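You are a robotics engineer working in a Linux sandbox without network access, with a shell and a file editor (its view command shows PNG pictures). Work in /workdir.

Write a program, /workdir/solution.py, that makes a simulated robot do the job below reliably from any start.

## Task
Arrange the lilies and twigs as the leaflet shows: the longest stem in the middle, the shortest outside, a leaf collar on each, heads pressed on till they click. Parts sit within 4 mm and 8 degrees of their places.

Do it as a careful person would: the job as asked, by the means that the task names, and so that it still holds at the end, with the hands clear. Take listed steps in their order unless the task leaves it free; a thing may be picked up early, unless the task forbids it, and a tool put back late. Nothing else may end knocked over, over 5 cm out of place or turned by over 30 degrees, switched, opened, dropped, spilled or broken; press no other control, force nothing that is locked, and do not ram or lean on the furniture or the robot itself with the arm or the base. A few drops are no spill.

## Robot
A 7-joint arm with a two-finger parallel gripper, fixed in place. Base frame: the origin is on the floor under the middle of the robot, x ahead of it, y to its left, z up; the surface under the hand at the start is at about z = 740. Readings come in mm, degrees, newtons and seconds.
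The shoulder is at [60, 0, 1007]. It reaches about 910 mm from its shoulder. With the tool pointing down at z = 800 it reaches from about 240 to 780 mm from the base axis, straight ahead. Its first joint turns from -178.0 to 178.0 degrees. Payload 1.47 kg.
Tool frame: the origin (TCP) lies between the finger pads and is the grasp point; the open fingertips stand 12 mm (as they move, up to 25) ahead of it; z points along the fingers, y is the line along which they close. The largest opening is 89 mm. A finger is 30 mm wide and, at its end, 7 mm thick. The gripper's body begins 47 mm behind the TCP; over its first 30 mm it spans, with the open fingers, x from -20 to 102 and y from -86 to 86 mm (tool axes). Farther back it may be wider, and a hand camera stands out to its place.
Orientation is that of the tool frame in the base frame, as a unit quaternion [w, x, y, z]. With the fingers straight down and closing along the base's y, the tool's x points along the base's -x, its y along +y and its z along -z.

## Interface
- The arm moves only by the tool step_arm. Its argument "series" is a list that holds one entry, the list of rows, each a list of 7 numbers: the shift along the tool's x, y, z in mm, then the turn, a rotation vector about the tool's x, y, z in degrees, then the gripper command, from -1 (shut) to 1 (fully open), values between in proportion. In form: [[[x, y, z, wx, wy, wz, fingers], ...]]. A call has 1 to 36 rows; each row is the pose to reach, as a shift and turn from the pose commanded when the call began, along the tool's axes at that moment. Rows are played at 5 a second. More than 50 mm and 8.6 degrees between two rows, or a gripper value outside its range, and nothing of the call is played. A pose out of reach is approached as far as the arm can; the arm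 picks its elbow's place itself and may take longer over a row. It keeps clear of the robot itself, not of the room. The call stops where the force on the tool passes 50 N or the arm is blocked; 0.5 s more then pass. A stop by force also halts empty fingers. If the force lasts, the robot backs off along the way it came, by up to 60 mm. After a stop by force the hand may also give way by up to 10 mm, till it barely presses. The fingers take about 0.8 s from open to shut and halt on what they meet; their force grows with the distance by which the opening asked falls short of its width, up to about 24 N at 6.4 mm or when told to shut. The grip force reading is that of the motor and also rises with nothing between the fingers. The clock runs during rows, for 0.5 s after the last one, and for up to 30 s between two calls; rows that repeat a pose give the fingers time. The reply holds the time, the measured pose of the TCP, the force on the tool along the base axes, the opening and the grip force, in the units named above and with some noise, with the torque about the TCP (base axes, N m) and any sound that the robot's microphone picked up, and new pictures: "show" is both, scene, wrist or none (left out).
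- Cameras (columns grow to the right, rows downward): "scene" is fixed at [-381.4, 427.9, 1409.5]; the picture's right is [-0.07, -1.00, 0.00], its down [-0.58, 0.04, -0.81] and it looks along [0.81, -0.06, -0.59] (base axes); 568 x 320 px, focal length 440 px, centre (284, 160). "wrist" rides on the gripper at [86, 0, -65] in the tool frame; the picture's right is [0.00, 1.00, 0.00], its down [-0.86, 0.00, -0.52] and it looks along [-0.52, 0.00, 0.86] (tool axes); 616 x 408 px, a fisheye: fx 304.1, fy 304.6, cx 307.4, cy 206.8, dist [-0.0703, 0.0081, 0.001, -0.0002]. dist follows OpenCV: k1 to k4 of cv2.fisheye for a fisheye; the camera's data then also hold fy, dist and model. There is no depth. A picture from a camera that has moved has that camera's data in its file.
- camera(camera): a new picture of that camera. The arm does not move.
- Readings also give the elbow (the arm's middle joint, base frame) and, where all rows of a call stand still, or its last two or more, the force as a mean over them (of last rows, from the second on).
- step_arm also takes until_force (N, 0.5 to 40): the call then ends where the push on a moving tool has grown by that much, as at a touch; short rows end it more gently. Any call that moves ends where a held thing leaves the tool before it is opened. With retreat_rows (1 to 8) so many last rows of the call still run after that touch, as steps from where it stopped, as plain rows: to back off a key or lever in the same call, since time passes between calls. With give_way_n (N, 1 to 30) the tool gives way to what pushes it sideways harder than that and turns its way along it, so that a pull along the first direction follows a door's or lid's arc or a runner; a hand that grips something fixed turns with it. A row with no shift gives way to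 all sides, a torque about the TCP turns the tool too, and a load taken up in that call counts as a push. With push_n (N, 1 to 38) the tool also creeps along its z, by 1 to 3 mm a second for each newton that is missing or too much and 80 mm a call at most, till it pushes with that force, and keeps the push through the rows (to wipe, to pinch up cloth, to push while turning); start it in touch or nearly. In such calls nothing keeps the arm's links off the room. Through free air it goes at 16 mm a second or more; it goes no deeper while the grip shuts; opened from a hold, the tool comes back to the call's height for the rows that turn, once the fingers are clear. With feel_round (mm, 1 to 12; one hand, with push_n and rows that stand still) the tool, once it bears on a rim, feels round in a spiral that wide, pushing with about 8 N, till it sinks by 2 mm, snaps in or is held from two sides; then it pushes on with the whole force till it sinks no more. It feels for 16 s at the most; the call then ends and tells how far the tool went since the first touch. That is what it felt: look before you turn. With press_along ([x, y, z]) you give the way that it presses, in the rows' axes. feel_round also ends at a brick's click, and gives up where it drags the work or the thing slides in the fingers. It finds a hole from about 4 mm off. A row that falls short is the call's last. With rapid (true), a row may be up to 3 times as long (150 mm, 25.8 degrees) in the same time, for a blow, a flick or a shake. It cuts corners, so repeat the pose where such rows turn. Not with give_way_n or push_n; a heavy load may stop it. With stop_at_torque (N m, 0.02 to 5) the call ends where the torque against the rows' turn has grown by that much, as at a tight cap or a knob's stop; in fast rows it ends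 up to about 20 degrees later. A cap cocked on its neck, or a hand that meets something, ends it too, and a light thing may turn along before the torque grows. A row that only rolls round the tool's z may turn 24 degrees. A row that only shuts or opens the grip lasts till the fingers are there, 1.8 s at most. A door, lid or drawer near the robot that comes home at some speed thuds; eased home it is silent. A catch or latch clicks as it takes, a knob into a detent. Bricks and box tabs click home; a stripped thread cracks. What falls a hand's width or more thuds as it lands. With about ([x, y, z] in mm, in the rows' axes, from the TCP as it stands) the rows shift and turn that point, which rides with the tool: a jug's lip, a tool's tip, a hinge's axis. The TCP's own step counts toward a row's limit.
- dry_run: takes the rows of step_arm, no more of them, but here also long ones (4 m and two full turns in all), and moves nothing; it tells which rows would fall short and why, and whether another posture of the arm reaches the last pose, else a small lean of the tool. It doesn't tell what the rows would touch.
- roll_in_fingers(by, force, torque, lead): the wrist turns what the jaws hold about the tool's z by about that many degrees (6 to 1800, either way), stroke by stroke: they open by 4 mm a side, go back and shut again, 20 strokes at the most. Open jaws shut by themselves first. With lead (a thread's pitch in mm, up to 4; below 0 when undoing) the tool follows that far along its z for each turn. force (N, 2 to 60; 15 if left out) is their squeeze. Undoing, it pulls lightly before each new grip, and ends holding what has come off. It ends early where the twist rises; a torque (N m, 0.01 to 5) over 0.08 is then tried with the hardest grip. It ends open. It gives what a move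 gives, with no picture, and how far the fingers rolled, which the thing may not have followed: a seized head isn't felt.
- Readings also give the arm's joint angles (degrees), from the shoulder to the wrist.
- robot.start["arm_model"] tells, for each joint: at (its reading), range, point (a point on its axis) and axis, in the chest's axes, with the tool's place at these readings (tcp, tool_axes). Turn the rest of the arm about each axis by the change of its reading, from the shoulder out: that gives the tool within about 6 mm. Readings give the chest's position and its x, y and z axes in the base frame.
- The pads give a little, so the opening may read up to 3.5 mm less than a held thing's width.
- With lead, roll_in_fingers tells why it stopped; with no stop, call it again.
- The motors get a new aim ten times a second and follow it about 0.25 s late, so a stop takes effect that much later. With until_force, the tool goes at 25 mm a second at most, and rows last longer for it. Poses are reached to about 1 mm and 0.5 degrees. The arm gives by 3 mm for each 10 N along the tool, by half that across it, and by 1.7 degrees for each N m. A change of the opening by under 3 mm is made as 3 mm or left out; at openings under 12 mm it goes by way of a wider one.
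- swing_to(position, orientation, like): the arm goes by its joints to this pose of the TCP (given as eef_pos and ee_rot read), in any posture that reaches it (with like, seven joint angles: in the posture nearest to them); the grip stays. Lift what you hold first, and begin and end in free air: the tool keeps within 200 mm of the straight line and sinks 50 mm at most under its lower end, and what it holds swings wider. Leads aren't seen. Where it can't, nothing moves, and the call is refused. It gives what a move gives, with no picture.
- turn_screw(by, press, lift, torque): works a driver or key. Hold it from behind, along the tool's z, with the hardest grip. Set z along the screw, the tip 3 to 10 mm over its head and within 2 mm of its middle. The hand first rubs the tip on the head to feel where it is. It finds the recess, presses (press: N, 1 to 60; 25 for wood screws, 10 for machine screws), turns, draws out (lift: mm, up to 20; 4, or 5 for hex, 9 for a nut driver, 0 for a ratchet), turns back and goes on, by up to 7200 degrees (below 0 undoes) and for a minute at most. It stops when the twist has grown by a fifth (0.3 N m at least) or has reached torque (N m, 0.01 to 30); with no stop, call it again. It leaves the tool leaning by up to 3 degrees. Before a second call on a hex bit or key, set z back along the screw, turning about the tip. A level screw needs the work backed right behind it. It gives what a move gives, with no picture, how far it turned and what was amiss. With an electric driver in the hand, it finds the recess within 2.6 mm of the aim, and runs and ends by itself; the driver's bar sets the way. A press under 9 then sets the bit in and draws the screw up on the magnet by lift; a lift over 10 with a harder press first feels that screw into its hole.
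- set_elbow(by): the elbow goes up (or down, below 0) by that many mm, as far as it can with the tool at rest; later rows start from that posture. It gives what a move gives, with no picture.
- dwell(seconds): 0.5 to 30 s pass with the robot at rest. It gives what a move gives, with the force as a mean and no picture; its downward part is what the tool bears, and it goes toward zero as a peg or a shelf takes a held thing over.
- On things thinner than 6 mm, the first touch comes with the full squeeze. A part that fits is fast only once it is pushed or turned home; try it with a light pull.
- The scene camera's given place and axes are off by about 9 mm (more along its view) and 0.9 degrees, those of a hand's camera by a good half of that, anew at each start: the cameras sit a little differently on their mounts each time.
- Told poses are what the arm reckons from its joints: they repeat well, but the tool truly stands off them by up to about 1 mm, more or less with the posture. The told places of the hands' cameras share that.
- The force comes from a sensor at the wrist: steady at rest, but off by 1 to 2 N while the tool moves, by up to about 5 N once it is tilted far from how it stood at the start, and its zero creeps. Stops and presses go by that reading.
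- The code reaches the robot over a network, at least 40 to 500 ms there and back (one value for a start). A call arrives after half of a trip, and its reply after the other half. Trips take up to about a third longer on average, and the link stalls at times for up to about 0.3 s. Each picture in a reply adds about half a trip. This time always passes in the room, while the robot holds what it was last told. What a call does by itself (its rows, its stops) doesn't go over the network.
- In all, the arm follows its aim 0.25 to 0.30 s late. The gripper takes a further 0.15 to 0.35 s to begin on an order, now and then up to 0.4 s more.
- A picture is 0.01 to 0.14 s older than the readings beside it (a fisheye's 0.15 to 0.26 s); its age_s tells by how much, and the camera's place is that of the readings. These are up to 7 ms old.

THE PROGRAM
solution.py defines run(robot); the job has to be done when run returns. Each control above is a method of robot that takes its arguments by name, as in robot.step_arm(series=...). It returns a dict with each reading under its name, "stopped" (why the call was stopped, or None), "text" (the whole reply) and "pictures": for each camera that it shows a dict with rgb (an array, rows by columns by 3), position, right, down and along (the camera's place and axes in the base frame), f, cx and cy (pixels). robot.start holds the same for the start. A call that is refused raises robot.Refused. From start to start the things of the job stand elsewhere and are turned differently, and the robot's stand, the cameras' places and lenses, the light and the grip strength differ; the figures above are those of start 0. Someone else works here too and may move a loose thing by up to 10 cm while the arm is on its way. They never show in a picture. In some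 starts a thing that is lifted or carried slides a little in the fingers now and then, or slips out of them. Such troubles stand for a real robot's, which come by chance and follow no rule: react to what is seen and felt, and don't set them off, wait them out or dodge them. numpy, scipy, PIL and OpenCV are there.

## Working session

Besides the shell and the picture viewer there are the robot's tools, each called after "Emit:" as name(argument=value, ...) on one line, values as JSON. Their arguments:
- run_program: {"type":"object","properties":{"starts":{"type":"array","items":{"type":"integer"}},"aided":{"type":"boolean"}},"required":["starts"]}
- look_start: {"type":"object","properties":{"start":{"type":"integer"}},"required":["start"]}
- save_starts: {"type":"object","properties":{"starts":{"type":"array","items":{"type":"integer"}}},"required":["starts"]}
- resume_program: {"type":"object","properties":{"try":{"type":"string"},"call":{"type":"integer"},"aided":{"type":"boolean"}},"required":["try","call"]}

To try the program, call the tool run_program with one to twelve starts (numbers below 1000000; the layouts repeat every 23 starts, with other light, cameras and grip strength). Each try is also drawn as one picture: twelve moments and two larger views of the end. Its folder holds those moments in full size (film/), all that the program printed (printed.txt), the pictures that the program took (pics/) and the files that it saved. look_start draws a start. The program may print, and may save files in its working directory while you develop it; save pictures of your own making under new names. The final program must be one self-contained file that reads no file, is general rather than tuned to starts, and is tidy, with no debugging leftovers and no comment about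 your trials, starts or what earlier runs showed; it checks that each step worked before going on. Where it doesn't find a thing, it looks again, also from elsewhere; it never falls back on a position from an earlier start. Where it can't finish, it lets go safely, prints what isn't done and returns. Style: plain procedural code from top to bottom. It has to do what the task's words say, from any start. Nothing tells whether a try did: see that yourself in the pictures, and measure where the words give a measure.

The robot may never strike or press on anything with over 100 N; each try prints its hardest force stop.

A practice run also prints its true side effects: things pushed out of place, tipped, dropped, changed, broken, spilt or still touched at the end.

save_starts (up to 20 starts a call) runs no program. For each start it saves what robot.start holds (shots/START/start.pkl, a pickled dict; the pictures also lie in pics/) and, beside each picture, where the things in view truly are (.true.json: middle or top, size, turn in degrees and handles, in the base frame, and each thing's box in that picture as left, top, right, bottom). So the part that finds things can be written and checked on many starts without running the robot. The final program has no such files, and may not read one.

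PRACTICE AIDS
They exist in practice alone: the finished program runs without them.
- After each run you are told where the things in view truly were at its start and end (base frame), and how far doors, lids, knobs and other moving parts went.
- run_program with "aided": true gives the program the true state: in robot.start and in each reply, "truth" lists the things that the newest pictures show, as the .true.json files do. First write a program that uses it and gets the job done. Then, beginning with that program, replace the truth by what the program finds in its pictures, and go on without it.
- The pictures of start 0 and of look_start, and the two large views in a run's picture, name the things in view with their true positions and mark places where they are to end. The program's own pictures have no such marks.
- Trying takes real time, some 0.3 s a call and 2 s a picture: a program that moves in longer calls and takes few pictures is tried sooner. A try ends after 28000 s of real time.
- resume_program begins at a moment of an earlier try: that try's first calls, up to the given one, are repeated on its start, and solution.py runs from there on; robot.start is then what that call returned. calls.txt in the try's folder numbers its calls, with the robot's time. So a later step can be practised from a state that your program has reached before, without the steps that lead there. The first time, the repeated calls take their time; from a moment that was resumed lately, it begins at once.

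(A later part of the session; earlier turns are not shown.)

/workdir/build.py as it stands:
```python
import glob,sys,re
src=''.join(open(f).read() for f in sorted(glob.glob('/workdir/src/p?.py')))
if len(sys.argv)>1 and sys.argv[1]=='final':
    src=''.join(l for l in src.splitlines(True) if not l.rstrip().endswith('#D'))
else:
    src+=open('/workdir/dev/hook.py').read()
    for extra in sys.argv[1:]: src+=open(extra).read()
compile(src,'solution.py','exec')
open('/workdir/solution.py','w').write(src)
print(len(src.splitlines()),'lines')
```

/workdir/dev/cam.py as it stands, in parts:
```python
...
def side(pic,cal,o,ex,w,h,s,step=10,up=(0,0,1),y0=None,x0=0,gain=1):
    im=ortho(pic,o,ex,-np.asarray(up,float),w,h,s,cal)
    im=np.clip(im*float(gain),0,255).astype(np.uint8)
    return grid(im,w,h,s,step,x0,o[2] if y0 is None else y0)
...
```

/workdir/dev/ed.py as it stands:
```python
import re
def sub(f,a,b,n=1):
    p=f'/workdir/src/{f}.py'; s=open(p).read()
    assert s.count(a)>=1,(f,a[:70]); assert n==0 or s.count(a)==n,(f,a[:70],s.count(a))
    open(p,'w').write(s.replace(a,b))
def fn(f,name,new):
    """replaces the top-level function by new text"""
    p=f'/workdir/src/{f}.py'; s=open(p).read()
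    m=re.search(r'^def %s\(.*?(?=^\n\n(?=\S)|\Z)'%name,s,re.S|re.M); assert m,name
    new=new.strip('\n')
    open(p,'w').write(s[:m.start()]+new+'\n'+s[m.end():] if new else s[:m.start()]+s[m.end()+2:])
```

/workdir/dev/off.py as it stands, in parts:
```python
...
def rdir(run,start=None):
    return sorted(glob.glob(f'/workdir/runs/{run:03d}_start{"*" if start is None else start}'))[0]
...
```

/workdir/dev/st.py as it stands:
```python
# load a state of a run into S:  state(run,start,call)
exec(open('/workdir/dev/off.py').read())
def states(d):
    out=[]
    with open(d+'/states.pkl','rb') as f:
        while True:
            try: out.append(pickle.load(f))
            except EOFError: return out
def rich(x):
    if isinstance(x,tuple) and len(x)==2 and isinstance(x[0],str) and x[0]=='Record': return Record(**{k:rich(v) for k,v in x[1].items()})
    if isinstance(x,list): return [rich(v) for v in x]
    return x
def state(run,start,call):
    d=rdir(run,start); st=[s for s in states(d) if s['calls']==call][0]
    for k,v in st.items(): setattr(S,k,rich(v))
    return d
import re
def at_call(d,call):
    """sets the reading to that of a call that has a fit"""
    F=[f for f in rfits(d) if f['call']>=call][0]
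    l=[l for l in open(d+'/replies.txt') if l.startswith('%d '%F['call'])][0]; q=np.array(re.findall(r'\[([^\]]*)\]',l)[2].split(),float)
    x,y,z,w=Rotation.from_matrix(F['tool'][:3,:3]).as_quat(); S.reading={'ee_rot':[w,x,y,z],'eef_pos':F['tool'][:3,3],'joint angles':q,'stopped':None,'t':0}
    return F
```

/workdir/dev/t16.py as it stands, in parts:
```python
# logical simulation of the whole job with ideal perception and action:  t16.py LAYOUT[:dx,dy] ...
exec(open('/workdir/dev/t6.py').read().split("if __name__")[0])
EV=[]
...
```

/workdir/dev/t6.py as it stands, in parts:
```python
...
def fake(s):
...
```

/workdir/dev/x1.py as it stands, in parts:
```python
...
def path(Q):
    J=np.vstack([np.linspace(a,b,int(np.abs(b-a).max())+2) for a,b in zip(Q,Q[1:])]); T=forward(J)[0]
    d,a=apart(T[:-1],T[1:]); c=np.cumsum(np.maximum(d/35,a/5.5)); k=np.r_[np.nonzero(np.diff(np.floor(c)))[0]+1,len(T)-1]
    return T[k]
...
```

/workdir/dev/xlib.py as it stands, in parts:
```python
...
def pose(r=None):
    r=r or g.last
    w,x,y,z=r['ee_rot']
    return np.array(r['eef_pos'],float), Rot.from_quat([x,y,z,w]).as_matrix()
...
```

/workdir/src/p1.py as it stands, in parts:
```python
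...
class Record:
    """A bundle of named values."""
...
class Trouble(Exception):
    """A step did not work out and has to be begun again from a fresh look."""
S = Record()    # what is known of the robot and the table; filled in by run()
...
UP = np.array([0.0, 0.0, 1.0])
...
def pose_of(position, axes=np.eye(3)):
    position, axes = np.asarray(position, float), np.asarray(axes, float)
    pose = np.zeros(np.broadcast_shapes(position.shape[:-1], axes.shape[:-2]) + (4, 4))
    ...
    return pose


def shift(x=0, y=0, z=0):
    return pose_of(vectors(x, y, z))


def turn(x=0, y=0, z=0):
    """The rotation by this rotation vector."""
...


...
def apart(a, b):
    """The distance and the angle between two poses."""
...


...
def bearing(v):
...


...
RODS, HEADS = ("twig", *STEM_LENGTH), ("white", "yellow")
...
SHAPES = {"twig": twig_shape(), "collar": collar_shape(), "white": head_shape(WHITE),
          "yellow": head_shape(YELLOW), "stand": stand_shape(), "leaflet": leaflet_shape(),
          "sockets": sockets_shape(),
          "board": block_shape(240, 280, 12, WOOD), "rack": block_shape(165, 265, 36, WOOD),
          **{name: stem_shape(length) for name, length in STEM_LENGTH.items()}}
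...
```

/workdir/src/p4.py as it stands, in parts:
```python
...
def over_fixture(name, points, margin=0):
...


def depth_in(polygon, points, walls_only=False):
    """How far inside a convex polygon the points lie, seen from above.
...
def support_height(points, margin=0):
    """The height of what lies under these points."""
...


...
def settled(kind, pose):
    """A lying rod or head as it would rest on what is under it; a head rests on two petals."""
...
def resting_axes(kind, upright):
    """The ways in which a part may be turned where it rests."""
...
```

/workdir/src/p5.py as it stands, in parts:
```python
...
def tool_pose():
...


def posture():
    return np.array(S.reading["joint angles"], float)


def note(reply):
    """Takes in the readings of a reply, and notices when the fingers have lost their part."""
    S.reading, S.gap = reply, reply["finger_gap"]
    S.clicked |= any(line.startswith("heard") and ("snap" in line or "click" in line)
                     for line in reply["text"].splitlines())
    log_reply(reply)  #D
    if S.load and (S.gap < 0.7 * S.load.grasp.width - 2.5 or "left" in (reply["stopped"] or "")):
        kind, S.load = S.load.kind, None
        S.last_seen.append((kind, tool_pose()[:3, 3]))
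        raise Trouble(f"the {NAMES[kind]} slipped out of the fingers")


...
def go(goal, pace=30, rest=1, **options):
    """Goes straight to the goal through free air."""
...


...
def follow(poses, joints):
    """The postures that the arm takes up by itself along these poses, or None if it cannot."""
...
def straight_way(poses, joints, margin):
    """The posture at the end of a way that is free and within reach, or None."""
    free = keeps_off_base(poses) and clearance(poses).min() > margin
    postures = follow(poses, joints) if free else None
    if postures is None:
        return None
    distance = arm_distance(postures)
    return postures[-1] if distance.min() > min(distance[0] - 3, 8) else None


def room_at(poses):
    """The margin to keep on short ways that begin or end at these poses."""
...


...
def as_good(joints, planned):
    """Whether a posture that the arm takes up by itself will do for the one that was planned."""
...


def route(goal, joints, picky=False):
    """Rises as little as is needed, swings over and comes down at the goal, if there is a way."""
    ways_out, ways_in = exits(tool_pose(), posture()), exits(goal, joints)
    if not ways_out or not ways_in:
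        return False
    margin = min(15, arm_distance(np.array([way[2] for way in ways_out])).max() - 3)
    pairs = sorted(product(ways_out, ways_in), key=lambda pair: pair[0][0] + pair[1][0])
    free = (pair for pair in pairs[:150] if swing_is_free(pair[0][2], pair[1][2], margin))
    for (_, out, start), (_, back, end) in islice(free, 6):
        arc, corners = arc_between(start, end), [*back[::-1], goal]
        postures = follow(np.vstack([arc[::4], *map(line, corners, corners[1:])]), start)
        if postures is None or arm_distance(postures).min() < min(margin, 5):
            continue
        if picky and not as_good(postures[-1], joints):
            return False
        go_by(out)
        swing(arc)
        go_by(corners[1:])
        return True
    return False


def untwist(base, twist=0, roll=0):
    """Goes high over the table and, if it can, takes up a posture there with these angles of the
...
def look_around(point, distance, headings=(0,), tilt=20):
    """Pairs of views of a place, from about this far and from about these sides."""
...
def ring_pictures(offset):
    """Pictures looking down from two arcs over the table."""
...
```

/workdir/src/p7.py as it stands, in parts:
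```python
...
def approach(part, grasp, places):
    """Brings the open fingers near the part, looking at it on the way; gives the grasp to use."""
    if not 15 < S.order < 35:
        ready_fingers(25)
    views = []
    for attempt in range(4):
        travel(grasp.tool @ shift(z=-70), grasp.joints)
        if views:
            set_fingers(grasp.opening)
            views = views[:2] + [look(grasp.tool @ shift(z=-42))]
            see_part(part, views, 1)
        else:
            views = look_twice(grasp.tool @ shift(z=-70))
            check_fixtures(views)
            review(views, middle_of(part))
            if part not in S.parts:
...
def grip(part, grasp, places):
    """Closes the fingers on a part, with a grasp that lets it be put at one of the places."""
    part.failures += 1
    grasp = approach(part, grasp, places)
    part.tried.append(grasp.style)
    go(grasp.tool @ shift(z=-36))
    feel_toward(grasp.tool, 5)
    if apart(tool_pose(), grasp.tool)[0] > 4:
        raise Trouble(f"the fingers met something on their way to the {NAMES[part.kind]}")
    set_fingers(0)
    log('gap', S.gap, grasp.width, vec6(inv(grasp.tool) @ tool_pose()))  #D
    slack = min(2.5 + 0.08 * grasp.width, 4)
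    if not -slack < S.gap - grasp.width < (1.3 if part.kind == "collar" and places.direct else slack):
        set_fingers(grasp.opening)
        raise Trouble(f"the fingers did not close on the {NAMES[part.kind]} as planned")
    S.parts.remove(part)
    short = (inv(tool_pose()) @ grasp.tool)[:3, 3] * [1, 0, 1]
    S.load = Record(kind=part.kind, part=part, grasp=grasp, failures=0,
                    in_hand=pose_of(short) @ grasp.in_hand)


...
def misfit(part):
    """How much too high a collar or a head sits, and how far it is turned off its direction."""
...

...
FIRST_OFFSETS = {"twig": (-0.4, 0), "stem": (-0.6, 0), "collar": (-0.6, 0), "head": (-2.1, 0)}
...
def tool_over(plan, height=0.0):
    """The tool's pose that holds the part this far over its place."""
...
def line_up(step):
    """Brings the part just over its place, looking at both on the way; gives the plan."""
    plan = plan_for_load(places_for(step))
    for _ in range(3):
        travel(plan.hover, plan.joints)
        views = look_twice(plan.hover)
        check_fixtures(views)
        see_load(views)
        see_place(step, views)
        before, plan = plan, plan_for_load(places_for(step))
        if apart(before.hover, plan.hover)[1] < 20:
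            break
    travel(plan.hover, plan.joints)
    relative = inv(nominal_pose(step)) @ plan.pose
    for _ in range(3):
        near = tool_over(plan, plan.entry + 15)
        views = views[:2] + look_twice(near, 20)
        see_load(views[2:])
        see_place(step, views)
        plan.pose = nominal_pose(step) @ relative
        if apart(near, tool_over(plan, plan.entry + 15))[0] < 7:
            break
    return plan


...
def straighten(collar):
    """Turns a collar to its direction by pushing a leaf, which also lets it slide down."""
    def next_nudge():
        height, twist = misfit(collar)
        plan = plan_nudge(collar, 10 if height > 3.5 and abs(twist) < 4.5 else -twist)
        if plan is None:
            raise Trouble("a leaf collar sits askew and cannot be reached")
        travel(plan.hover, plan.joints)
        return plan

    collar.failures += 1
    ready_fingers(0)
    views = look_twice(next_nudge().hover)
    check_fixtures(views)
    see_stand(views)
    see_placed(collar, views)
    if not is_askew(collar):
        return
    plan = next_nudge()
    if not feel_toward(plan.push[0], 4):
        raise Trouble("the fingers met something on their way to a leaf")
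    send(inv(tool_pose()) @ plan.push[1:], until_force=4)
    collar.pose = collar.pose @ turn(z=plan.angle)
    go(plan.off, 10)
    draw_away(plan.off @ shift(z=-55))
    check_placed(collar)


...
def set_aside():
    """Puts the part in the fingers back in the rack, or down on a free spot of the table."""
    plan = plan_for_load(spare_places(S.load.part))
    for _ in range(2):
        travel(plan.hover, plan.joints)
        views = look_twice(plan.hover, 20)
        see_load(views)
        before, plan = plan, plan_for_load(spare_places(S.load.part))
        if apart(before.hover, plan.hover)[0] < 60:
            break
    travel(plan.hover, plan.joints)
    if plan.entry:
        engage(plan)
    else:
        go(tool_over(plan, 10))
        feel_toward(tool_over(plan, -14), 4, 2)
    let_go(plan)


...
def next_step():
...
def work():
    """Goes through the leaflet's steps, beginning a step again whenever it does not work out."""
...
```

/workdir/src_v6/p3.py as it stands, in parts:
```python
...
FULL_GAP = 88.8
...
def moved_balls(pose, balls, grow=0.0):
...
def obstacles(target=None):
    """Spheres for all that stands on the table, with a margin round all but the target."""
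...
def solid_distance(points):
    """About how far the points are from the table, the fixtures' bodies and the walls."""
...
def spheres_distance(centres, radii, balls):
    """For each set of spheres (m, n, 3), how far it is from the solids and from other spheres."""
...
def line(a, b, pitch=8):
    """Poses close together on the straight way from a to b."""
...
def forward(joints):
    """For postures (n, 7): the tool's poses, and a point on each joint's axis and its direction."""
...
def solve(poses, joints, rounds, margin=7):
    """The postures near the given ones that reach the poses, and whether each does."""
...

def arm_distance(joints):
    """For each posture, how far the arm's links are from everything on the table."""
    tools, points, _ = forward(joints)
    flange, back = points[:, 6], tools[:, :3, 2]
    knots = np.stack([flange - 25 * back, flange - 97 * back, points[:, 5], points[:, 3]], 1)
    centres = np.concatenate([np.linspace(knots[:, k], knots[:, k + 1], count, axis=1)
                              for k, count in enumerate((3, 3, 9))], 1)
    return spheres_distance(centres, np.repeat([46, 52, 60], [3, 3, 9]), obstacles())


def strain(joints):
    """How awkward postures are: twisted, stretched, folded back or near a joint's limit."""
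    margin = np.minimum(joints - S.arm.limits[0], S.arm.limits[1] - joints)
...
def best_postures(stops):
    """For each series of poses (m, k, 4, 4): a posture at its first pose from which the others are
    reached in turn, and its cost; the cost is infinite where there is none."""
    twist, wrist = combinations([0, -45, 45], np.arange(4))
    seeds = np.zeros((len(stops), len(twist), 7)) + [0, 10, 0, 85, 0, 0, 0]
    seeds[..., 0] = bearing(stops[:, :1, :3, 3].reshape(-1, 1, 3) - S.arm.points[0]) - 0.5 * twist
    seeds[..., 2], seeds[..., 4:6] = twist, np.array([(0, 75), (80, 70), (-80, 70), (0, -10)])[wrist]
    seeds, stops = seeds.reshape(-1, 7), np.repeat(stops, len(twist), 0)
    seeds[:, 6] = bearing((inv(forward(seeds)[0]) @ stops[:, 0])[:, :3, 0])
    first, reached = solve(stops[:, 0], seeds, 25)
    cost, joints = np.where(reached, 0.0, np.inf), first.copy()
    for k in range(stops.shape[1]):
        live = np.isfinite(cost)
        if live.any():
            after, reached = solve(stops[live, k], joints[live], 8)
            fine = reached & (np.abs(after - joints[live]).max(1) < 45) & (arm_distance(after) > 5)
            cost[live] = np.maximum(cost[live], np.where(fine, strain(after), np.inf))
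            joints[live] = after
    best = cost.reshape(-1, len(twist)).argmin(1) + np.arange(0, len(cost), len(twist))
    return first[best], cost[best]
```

View /workdir/v/arm.png

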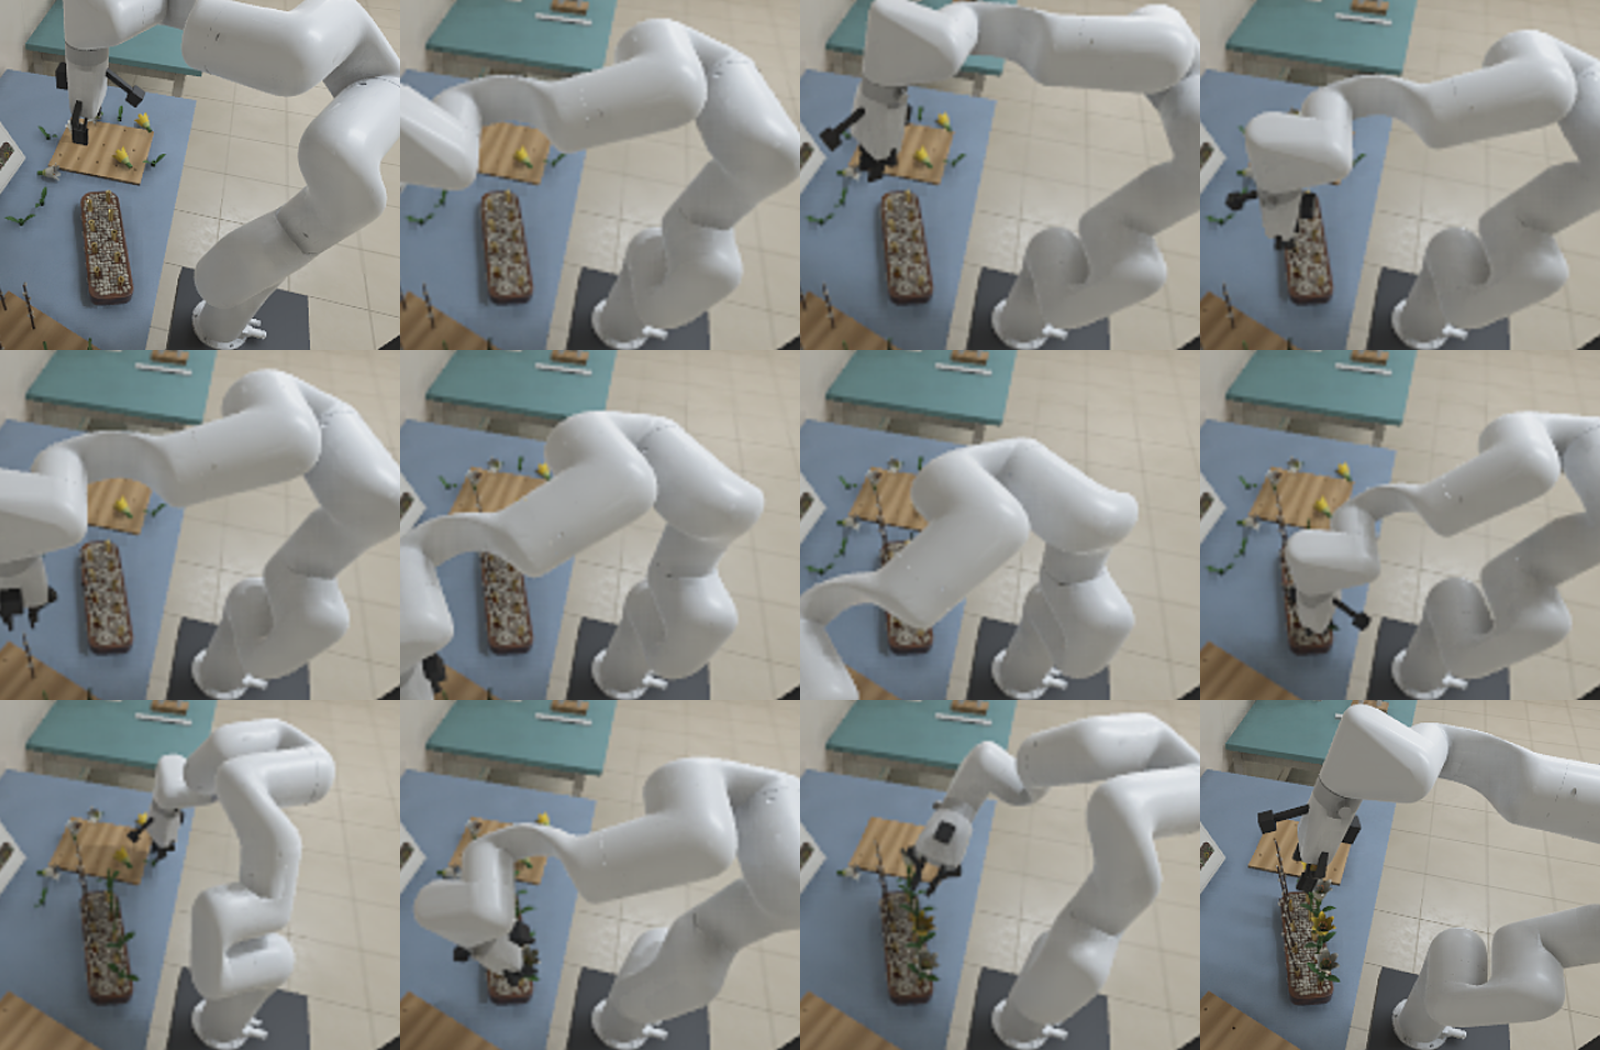

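```bash
cd /workdir && nproc && cat > /tmp/e4.py <<'EOF'
exec(open('/workdir/dev/ed.py').read())
fn('p3','arm_distance','''
def arm_distance(joints):
    """For each posture, how far the arm's links are from everything on the table.

    The forearm ends in a plate that holds the wrist from one side."""
    tools, points, axes = forward(joints)
    flange, back, plate = points[:, 6], tools[:, :3, 2], points[:, 5] - 45 * axes[:, 5]
    links = [(flange - 25 * back, flange - 97 * back, 3), (flange - 97 * back, points[:, 5], 3),
             (points[:, 5], points[:, 3], 9), (plate, plate - 120 * axes[:, 4], 4)]
    centres = np.concatenate([np.linspace(*link, axis=1) for link in links], 1)
    return spheres_distance(centres, np.repeat([46, 52, 60, 50], [3, 3, 9, 4]), obstacles())
''')
EOF
python /tmp/e4.py; cat > dev/ad.py <<'EOF'
# least arm distance along past runs
exec(open('/workdir/dev/st.py').read())
for d in sorted(glob.glob('/workdir/runs/0*_start*')):
    if int(os.path.basename(d)[:3])<int(sys.argv[1]) or not os.path.exists(d+'/states.pkl'): continue
    ST=states(d); L=[l for l in open(d+'/replies.txt')]; out=[]
    Q={int(l.split()[0]):np.array(re.findall(r'\[([^\]]*)\]',l)[2].split(),float) for l in L}
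    for a,b in zip(ST,ST[1:]+[{'calls':max(Q)}]):
        for k,v in a.items(): setattr(S,k,rich(v))
        c=[k for k in Q if a['calls']<k<=b['calls']]
        if not c: continue
        D=arm_distance(np.array([Q[k] for k in c]))
        if D.min()<15: out.append('%d:%.0f'%(c[D.argmin()],D.min()))
    print(d[-11:],' '.join(out))
EOF
python dev/ad.py 23
```

```text
2
023_start26 
023_start31 287:5 328:15 469:-9
023_start41 321:-14 344:10 396:1 420:-30 510:-4
023_start48 44:15 401:-16 405:-16 406:-16 407:-31 408:-60 409:-84 410:-106 411:-105
024_start36 
025_start26 316:14 503:-12 504:-12 594:-23 595:-23
025_start31 287:15
025_start41 
025_start48 
026_start44 411:-3 412:-3 461:1
026_start64 
026_start71 433:4
026_start72 302:13 550:-21 551:-21
027_start29 
027_start33 351:8
027_start38 244:10 297:2 322:6 417:-11
027_start39 334:5
027_start40 
027_start42 550:-9 551:-11
028_start46 350:1
028_start47 463:-2
028_start50 113:14 573:-4
028_start51 337:-11 373:-1 439:11 548:8
028_start62 328:4 544:11
028_start63 
```

```bash
cd /workdir && cat > dev/ad2.py <<'EOF'
exec(open('/workdir/dev/st.py').read())
for arg in sys.argv[1:]:
    r,s,c=map(int,arg.split(':')); d=rdir(r,s); a=[x for x in states(d) if x['calls']<c][-1]
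    for k,v in a.items(): setattr(S,k,rich(v))
    l=[l for l in open(d+'/replies.txt') if l.startswith('%d '%c)][0]; q=np.array(re.findall(r'\[([^\]]*)\]',l)[2].split(),float)[None]
    t,p,ax=forward(q); p=p[0]; ax=ax[0]; F=np.column_stack([ax[4],ax[5],np.cross(ax[4],ax[5])])
    B=obstacles(); plate=p[5]-45*ax[5]; C=np.linspace(plate,plate-120*ax[4],4)
    D=norm(B[:,None,:3]-C,axis=-1).min(1); k=D.argmin()
    print(arg,'dist',arm_distance(q),'plate ball',D[k]-50-B[k,3],B[k],'in forearm',(B[k,:3]-p[5])@F,'solid',solid_distance(C).min()-50,l[:130].strip())
EOF
python dev/ad2.py 23:31:469 23:41:321 23:41:420 25:26:503 25:26:594 26:44:411 26:72:550 27:38:417 27:42:551 28:47:463 28:50:573 28:51:373 28:51:337
```

```text
23:31:469 dist [-9.13] plate ball -9.126993927326097 [ 662.26 -120.16  791.03    3.  ] in forearm [ 25.09 -78.92 -12.05] solid 32.18366187498032 469 1376.2 [905.2, -69.5, 768.9] [1.2, -0.7, 2.0] 67.5 0.0 [-28.  88.  51.  46.  16.  16. -82.] None []
23:41:321 dist [-13.55] plate ball -13.554483702380974 [312.45 354.21 981.98   3.8 ] in forearm [ 13.37 -52.62 -37.19] solid 186.00237492300255 321 849.4 [238.2, 405.7, 772.2] [-0.1, 1.0, 0.3] 14.8 28.0 [ 15.  35.  53. 121. -31.  55.  29.] stopped in row 13: the arm was blo
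23:41:420 dist [-29.63] plate ball -29.628635077843306 [371.13 417.12 983.73   3.8 ] in forearm [ 23.39 -40.85   4.48] solid 166.5461992397428 420 1246.1 [350.8, 487.1, 753.1] [0.6, 2.2, 0.2] 88.4 0.2 [ 46.  37.  14. 104. -12.  41.  96.] None []
25:26:503 dist [-11.9] plate ball 289.85195706523814 [ 41.06 508.23 774.     2.  ] in forearm [ -75.02  -18.13 -340.76] solid 64.25617357847398 503 1382.9 [-46.2, 600.9, 819.7] [0.2, 0.1, -0.4] 68.0 0.1 [100.  65.  20.  43. -35. 101. -28.] None []
25:26:594 dist [-23.27] plate ball 304.5513486266689 [ 41.06 508.23 774.     2.  ] in forearm [-115.58  -26.06 -356.02] solid 46.55868652446452 594 1647.4 [-79.3, 584.3, 834.5] [0.2, -0.1, -0.4] 62.0 0.0 [ 92.  65.  48.  52. -58. 106.  31.] None []
26:44:411 dist [-2.64] plate ball 203.9422432567333 [-65.72 578.06 774.     2.  ] in forearm [ -31.08   69.37 -228.79] solid 15.235487844070633 411 1074.5 [-18.3, 603.3, 827.6] [-0.6, -1.0, 0.4] 88.8 0.0 [110.  81.  30.  39. -91. 122. 130.] None []
26:72:550 dist [-20.78] plate ball 302.2020286620586 [ 37.78 503.09 774.     2.  ] in forearm [-115.12  -16.32 -353.01] solid 48.76107753494409 550 1397.7 [-81.3, 583.8, 835.5] [0.2, 0.2, -0.1] 61.9 0.1 [ 91.  65.  49.  53. -59. 106.  32.] None []
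27:38:417 dist [-10.83] plate ball 10.731593406687427 [ 462.21 -172.92  980.4     4.7 ] in forearm [ 10.3   -7.17 -52.39] solid 189.6985346235616 417 1063.5 [562.9, -210.2, 772.8] [0.9, -0.2, 0.8] 68.0 0.2 [-20.  30.  -3. 110.   3.  40.   9.] None []
27:42:551 dist [-11.35] plate ball 261.3154760588489 [ 391.17 -515.65  788.24    3.  ] in forearm [ 131.29   -1.93 -282.31] solid 68.16330171187633 551 1520.0 [361.6, -537.9, 829.8] [1.5, 0.8, -0.1] 25.2 0.1 [-69.  48.  -8.  75.  46.  78.  10.] None []
28:47:463 dist [-1.74] plate ball 40.84004920492936 [ 524.17 -242.38  978.32    4.7 ] in forearm [  6.7   34.88 -51.98] solid 131.01644200025189 463 1315.3 [589.7, -329.3, 775.1] [-0.2, 0.8, 0.3] 68.1 0.1 [-26.  43.  -8.  88.   8.  50.  86.] None []
28:50:573 dist [-4.04] plate ball 39.68569835840505 [441.65  62.51 983.67   3.8 ] in forearm [-32.72  22.11 -64.67] solid 188.59726202470674 573 1741.7 [546.9, -46.4, 771.7] [0.5, 0.2, 0.3] 24.8 0.1 [ 42.  38. -40. 113.  -7.  50. 101.] None []
28:51:373 dist [-0.74] plate ball 8.14167321217666 [ 465.17 -236.58  981.79    3.8 ] in forearm [ 21.88 -64.29 -54.64] solid 192.34734951531698 373 1082.2 [568.1, -225.2, 768.1] [-0.6, 0.0, -0.4] 25.5 0.0 [-22.  30.   2. 112. -27.  35.  92.] None []
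28:51:337 dist [-10.9] plate ball -10.90293076907535 [ 464.48 -235.55  981.79    3.8 ] in forearm [ 17.12 -56.92 -37.48] solid 187.41656554495785 337 971.0 [572.3, -231.1, 772.1] [-0.5, -0.1, -0.4] 24.5 0.1 [-16.  33.  -9. 106.   7.  41.  61.] None []
```

```bash
cd /workdir && cat > /tmp/e5.py <<'EOF'
exec(open('/workdir/dev/ed.py').read())
sub('p3','np.repeat([46, 52, 60, 50], [3, 3, 9, 4])','np.repeat([46, 52, 55, 50], [3, 3, 9, 4])')
sub('p3','''            fine = reached & (np.abs(after - joints[live]).max(1) < 45) & (arm_distance(after) > 5)
            cost[live] = np.maximum(cost[live], np.where(fine, strain(after), np.inf))
''','''            room = arm_distance(after)
            fine = reached & (np.abs(after - joints[live]).max(1) < 45) & (room > 3)
            effort = strain(after) + np.maximum(0, 25 - room)
            cost[live] = np.maximum(cost[live], np.where(fine, effort, np.inf))
''')
fn('p5','as_good','''
def arm_room(joints, way):
    """The least distance of the arm from everything, along a way that begins in this posture."""
    postures = follow(way, joints)
    return -np.inf if postures is None else arm_distance(postures).min()


def will_do(joints, planned, onward):
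    """Whether a posture leaves the arm about as much room on the way onward as the planned one."""
    return arm_room(joints, onward) >= min(arm_room(planned, onward) - 4, 12)
''')
sub('p5','''def route(goal, joints, picky=False):
    """Rises as little as is needed, swings over and comes down at the goal, if there is a way."""
''','''def route(goal, joints, onward=None):
    """Rises as little as is needed, swings over and comes down at the goal, if there is a way.

    With a way onward, the posture that the arm would take up has to be fit for that."""
''')
sub('p5','''        if picky and not as_good(postures[-1], joints):
            return False
''','''        if onward is not None and (np.diff(strain(np.array([joints, postures[-1]]))) > 18
                                   or not will_do(postures[-1], joints, onward)):
            return False
''')
fn('p5','travel','''
def travel(goal, joints, then=None):
    """Brings the tool to the goal in about this posture, clear of all that is known, and so that
    it can then go straight on to another pose."""
    here, onward = tool_pose(), line(goal, goal if then is None else then)
    distance, angle = apart(here, goal)
    if distance < 150 and angle < 45:
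        there = distance + angle < 2
        end = posture() if there else straight_way(line(here, goal), posture(), room_at([here, goal]))
        if end is not None and will_do(end, joints, onward):
            return None if there else go(goal, rest=0)
    if route(goal, joints, onward):
        return None
    for angles in (joints[[0, 2, 6]], [bearing(goal[:3, 3])], [bearing(here[:3, 3])]):
        untwist(*angles)
        if route(goal, joints):
            return None
    raise Trouble("there is no free way to the next place")


def check_arm_room(goal):
    if arm_room(posture(), line(tool_pose(), goal)) < -2:
        raise Trouble("the arm has no room to go on")
''')
sub('p7','''    for attempt in range(4):
        travel(grasp.tool @ shift(z=-70), grasp.joints)
''','''    for attempt in range(4):
        travel(grasp.tool @ shift(z=-70), grasp.joints, grasp.tool)
''')
sub('p7','''    travel(grasp.tool @ shift(z=-70), grasp.joints)
    set_fingers''','''    travel(grasp.tool @ shift(z=-70), grasp.joints, grasp.tool)
    set_fingers''')
sub('p7','''    part.tried.append(grasp.style)
    go(''','''    part.tried.append(grasp.style)
    check_arm_room(grasp.tool)
    go(''')
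sub('p7','''    for _ in range(3):
        travel(plan.hover, plan.joints)
''','''    for _ in range(3):
        travel(plan.hover, plan.joints, tool_over(plan))
''')
sub('p7','''    travel(plan.hover, plan.joints)
    relative =''','''    travel(plan.hover, plan.joints, tool_over(plan))
    check_arm_room(tool_over(plan))
    relative =''')
sub('p7','''    for _ in range(2):
        travel(plan.hover, plan.joints)
''','''    for _ in range(2):
        travel(plan.hover, plan.joints, tool_over(plan))
''')
sub('p7','''    travel(plan.hover, plan.joints)
    if plan.entry:''','''    travel(plan.hover, plan.joints, tool_over(plan))
    check_arm_room(tool_over(plan))
    if plan.entry:''')
sub('p7','''        travel(plan.hover, plan.joints)
        return plan''','''        travel(plan.hover, plan.joints, plan.push[0])
        return plan''')
EOF
python /tmp/e5.py; python build.py; grep -n "travel(" src/p*.py; cat dev/t6.py | head -40; ls dev
```

```text
2544 lines
src/p5.py:211:def travel(goal, joints, then=None):
src/p5.py:293:                travel(poses[free[k]], joints[k])
src/p7.py:41:        travel(grasp.tool @ shift(z=-70), grasp.joints, grasp.tool)
src/p7.py:61:    travel(grasp.tool @ shift(z=-70), grasp.joints, grasp.tool)
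src/p7.py:235:        travel(plan.hover, plan.joints, tool_over(plan))
src/p7.py:243:    travel(plan.hover, plan.joints, tool_over(plan))
src/p7.py:354:        travel(plan.hover, plan.joints, plan.push[0])
src/p7.py:381:        travel(plan.hover, plan.joints, tool_over(plan))
src/p7.py:387:    travel(plan.hover, plan.joints, tool_over(plan))
exec(open('/workdir/dev/off.py').read())
from cam import start
def fake(s):
    st=start(s); S.arm=arm_model(st); S.reading=st; S.gap=88.8; S.table=740; S.camera=inv(rpose(st))@told_eye(st['pictures']['wrist'])
    S.fixtures,S.parts,S.outline=pickle.load(open(f'/workdir/dev/world{s}.pkl','rb'))
    S.parts=[Record(**vars(p)) for p in S.parts]
    S.holes=np.array([inv(S.fixtures["rack"])@p.pose for p in S.parts if p.kind in RODS])
    for p in S.parts:
        p.tried=[]; p.failures=0
        if p.kind not in RODS:   # settle on the support
            if p.kind=='collar' and p.pose[2,2]>.9: p.pose=pose_of(p.pose[:3,3])@turn(z=bearing(p.pose[:3,0]))
            b=moved_balls(p.pose,SHAPES[p.kind].balls); h=(b[:,2]-b[:,3]-support_height(b[:,:3],-3)).min()
            p.pose=shift(z=-h-(1 if p.kind=='collar' and p.pose[2,2]>.9 else 0.5))@p.pose
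if __name__=='__main__':
  for s in map(int,sys.argv[1:]):
    fake(s); out=[]; t=time.time()
    for step,(kind,sock,_) in enumerate(STEPS):
        c=sorted([p for p in S.parts if p.kind==kind and p.step is None],key=lambda p:norm(middle_of(p)[:2]))
        pl=places_for(step)
        for p in c:
            g=plan_grasp(p,pl)
            if g: break
        if g:
            pp=plan_put(p,g,g.in_hand,pl); tag='%s%+d/%d:%.0f+%.0f'%(kind[0],g.style[2],g.style[3],g.cost,pp.cost)
            if kind=='collar' and pp.entry<50: tag+='(e%.0f)'%pp.entry
            if g.cost+pp.cost<110 or kind in RODS and g.cost+pp.cost<150: tag='.'
        else:
            for p in c:
                g=plan_grasp(p,resting_places(p)) if kind not in RODS else None
                if g: break
            tag='%s:%s r%.0f'%(kind[0],'RELOC%+d w%.0f c%.0f'%(g.style[2],g.width,g.cost) if g else 'NONE!',norm(middle_of(p)[:2]))
        out.append(tag); p.pose=inv(S.fixtures['stand'])@nominal_pose(step); p.step=step
    print(s,' '.join(out),'t%.0f'%(time.time()-t),flush=True)
_resume.py
ad.py
ad2.py
ba.py
cal0.npy
cal1.npy
cal10.npy
cal11.npy
cal12.npy
cal13.npy
cal14.npy
cal15.npy
cal16.npy
cal17.npy
cal18.npy
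cal19.npy
cal2.npy
cal20.npy
cal21.npy
cal22.npy
cal3.npy
cal4.npy
cal5.npy
cal6.npy
cal7.npy
cal8.npy
cal9.npy
cam.py
cg.py
chk.py
e1.py
e2.py
e3.py
e4.py
e5.py
e6.py
e7.py
ed.py
eg.py
hook.py
hs.py
jp.py
kin.py
lint.py
lt.py
mk19.py
off.py
rs.py
s5.py
sf.py
sheet.py
sl.py
st.py
sv.py
t1.py
t10.py
t11.py
t12.py
t13.py
t14.py
t15.py
t16.py
t17.py
t18.py
t19.py
t2.py
t20.py
t21.py
t22.py
t3.py
t4.py
t5.py
t6.py
t7.py
t8.py
t9.py
top.py
tt.py
world0.pkl
world1.pkl
world10.pkl
world11.pkl
world12.pkl
world13.pkl
world14.pkl
world15.pkl
world16.pkl
world17.pkl
world18.pkl
world19.pkl
world2.pkl
world20.pkl
world21.pkl
world22.pkl
world3.pkl
world4.pkl
world5.pkl
world6.pkl
world7.pkl
world8.pkl
world9.pkl
x1.py
x2.py
xlib.py
```

```bash
cd /workdir && cat > dev/t23.py <<'EOF'
# kinematic simulation of the whole job with ideal perception:  t23.py LAYOUT[:seed] ...
exec(open('/workdir/dev/t6.py').read().split("if __name__")[0])
EV=[]; N=Record(calls=0,untwist=0,least=99)
def log(*a):
    if a[0]=='TROUBLE': EV.append('!%d %s%s'%(next_step(),a[1],a[2]))
    if a[0]=='untwist': N.untwist+=1
    if DEBUG: print(*a)
def log_reply(r): pass
def log_step(s): pass
def log_view(v): pass
class Robot:
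    class Refused(Exception): pass
    def reply(self,q,gap,stopped=None):
        T=forward(q[None])[0][0]; x,y,z,w=Rotation.from_matrix(T[:3,:3]).as_quat(); N.calls+=1
        return {'ee_rot':[w,x,y,z],'eef_pos':T[:3,3],'joint angles':q,'finger_gap':gap,'stopped':stopped,'text':'heard: snap','t':N.calls,'force':[0,0,0],'pictures':{'wrist':None}}
    def step_arm(self,series,**o):
        rows=np.array(series[0]); assert len(rows)<=36
        T=tool_pose(); q=posture(); steps=pose_of(rows[:,:3])@turn(*rows[:,3:6].T)
        d,a=apart(np.vstack([np.eye(4)[None],steps[:-1]]),steps)
        if d.max()>50 or a.max()>8.6: raise self.Refused('row too long %.0f %.1f'%(d.max(),a.max()))
        stopped=None
        if getattr(S,'touch',None) is not None and 'until_force' in o: steps=np.array([inv(T)@S.touch]); S.touch=None; stopped='force'
        for s in steps:
            (q,),(ok,)=solve((T@s)[None],q,10,margin=0)
        N.least=min(N.least,arm_distance(q[None])[0])
        gap=(rows[-1,6]+1)/2*FULL_GAP
        return self.reply(q,max(gap,S.width),stopped)
    def swing_to(self,position,orientation,like): return self.reply(np.array(like,float),S.gap)
def look(pose): go(pose,rest=2); return Record(tool=pose)
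def see_part(part,views,spread):
    part.pose=pose_of(RNG.normal(0,0.25*spread,3)*[1,1,0.3])@part.pose
def nothing(*a,**k): pass
see_load=see_stand=see_place=check_fixtures=review=confirm=nothing
def see_placed(*a): return 1,True
def is_gone(*a): return False
_approach=approach
def approach(part,grasp,places):
    S.width=0; g=_approach(part,grasp,places); S.width=g.width; return g
_engage=engage
def engage(plan):
    go(tool_over(plan,plan.entry+7)); S.touch=tool_over(plan); feel_toward(tool_over(plan,-2),4.5,2); S.clicked=True
_let_go=let_go
def let_go(plan,step=None):
    S.width=0; p=_let_go(plan,step)
    if step is None:
        p.pose=plan.pose; settle(p); EV.append('[%d aside %s]'%(next_step(),p.kind))
    elif p.kind in HEADS and abs(misfit(p)[1])>5: EV.append('%d spin %.0f'%(step,misfit(p)[1]))
    return p
_feel=feel_toward
def feel_toward(goal,force,pace=3):
    if force==4 and pace==2: goal=shift(z=14)@goal
    return _feel(goal,force,pace)
def settle(p):
    if p.kind in RODS:
        if p.pose[2,2]<.9: p.pose=settled(p.kind,p.pose)
        else: p.pose=pose_of([*p.pose[:2,3],746],p.pose[:3,:3])
        return
    if p.kind=='collar' and p.pose[2,2]>.9: p.pose=pose_of(p.pose[:3,3])@turn(z=bearing(p.pose[:3,0]))
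    b=moved_balls(p.pose,SHAPES[p.kind].balls); h=(b[:,2]-b[:,3]-support_height(b[:,:3],-3)).min()
    p.pose=shift(z=-h-(1 if p.kind=='collar' and p.pose[2,2]>.9 else 0.5))@p.pose
def search_table(kind):
    EV.append('(search %d)'%len(ring_pictures(0.1))); S.parts+=LOST; LOST.clear()
LOST=[]
def lose(p): S.parts.remove(p); LOST.append(p)
_take=take
def take(part,grasp,places):
    _take(part,grasp,places)
    if DROP and RNG.random()<DROP:
        S.load=None; S.width=0; k=part.kind
        for _ in range(200):
            xy=tool_pose()[:2,3]+RNG.normal(0,60,2); rests=resting_axes(k,False)
            if k=='collar': rests=turn(z=RNG.uniform(0,360))@turn(x=[0,88,88,180])
            if k in HEADS: rests=turn(z=RNG.uniform(0,360))@turn(y=[73.5])@turn(z=30)
            if k in RODS: rests=turn(z=RNG.uniform(0,360))@turn(y=[90])
            part.pose=pose_of([*xy,760])@rests[RNG.integers(len(rests))]@shift(z=-SHAPES[k].middle); part.step=None; settle(part)
            b=moved_balls(part.pose,SHAPES[k].balls)
            if depth_in(S.outline,b[:,:3]).min()>10 and norm(xy)<800 and spheres_distance(b[None,:,:3]+[0,0,2],b[:,3],obstacles())[0]>-1.5 and not over_fixture('stand',b[:,:3]).any(): break
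        S.parts.append(part); EV.append('{%d drop %s r%.0f u%.1f}'%(next_step(),k,norm(xy),part.pose[2,2]))
        look_around(np.r_[xy,760],330); raise Trouble('')
if __name__=='__main__':
  for a in sys.argv[1:]:
    s,*m=a.split(':'); fake(int(s)); EV.clear(); LOST.clear(); t=time.time(); S.load=None; RNG=np.random.default_rng(int(s)+100*int(m[0]) if m else 0); DROP=0.15 if m else 0
    S.robot=Robot(); S.width=0; S.order=FULL_GAP; S.clicked=False; S.last_seen=[]; S.offsets=dict(FIRST_OFFSETS); S.mount=np.eye(4); N.calls=N.untwist=0; N.least=99
    note(S.robot.reply(np.array(S.reading['joint angles'],float),88.8)); ok=True
    try:
        go(shift(z=110)@tool_pose()); ring_pictures(0); look_around(S.fixtures['stand'][:3,3],400,(70,)); work()
    except Trouble as e: ok=False; EV.append('GAVE UP %s'%e)
    print(a,'OK' if ok else 'FAIL',' '.join(e for e in EV if not e.endswith(' ')),'calls',N.calls,'U',N.untwist,'arm %.0f'%N.least,'t%.0f'%(time.time()-t),flush=True)
EOF
export OMP_NUM_THREADS=1; timeout 560 python dev/t23.py 5 & timeout 560 python dev/t23.py 4:1; wait
```

```text
4:1 OK [0 aside yellow] [0 aside collar] {13 drop collar r370 u0.0} [13 aside collar] [13 aside collar] {15 drop white r470 u0.3} calls 650 U 5 arm 23 t231
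5 OK [17 aside yellow] calls 551 U 11 arm 8 t252
```

```bash
cd /workdir && python build.py && mkdir -p fz && cp -r src /tmp/src_fz && (export OMP_NUM_THREADS=1; nohup python dev/t23.py 0:1 1:1 2:1 3:1 5:1 6:1 7:1 8:1 9:1 10:1 11:1 12:1 13:1 14:1 15:1 16:1 17:1 18:1 19:1 20:1 21:1 22:1 > fz/a.txt 2>&1 &)
```

```text
2544 lines
```

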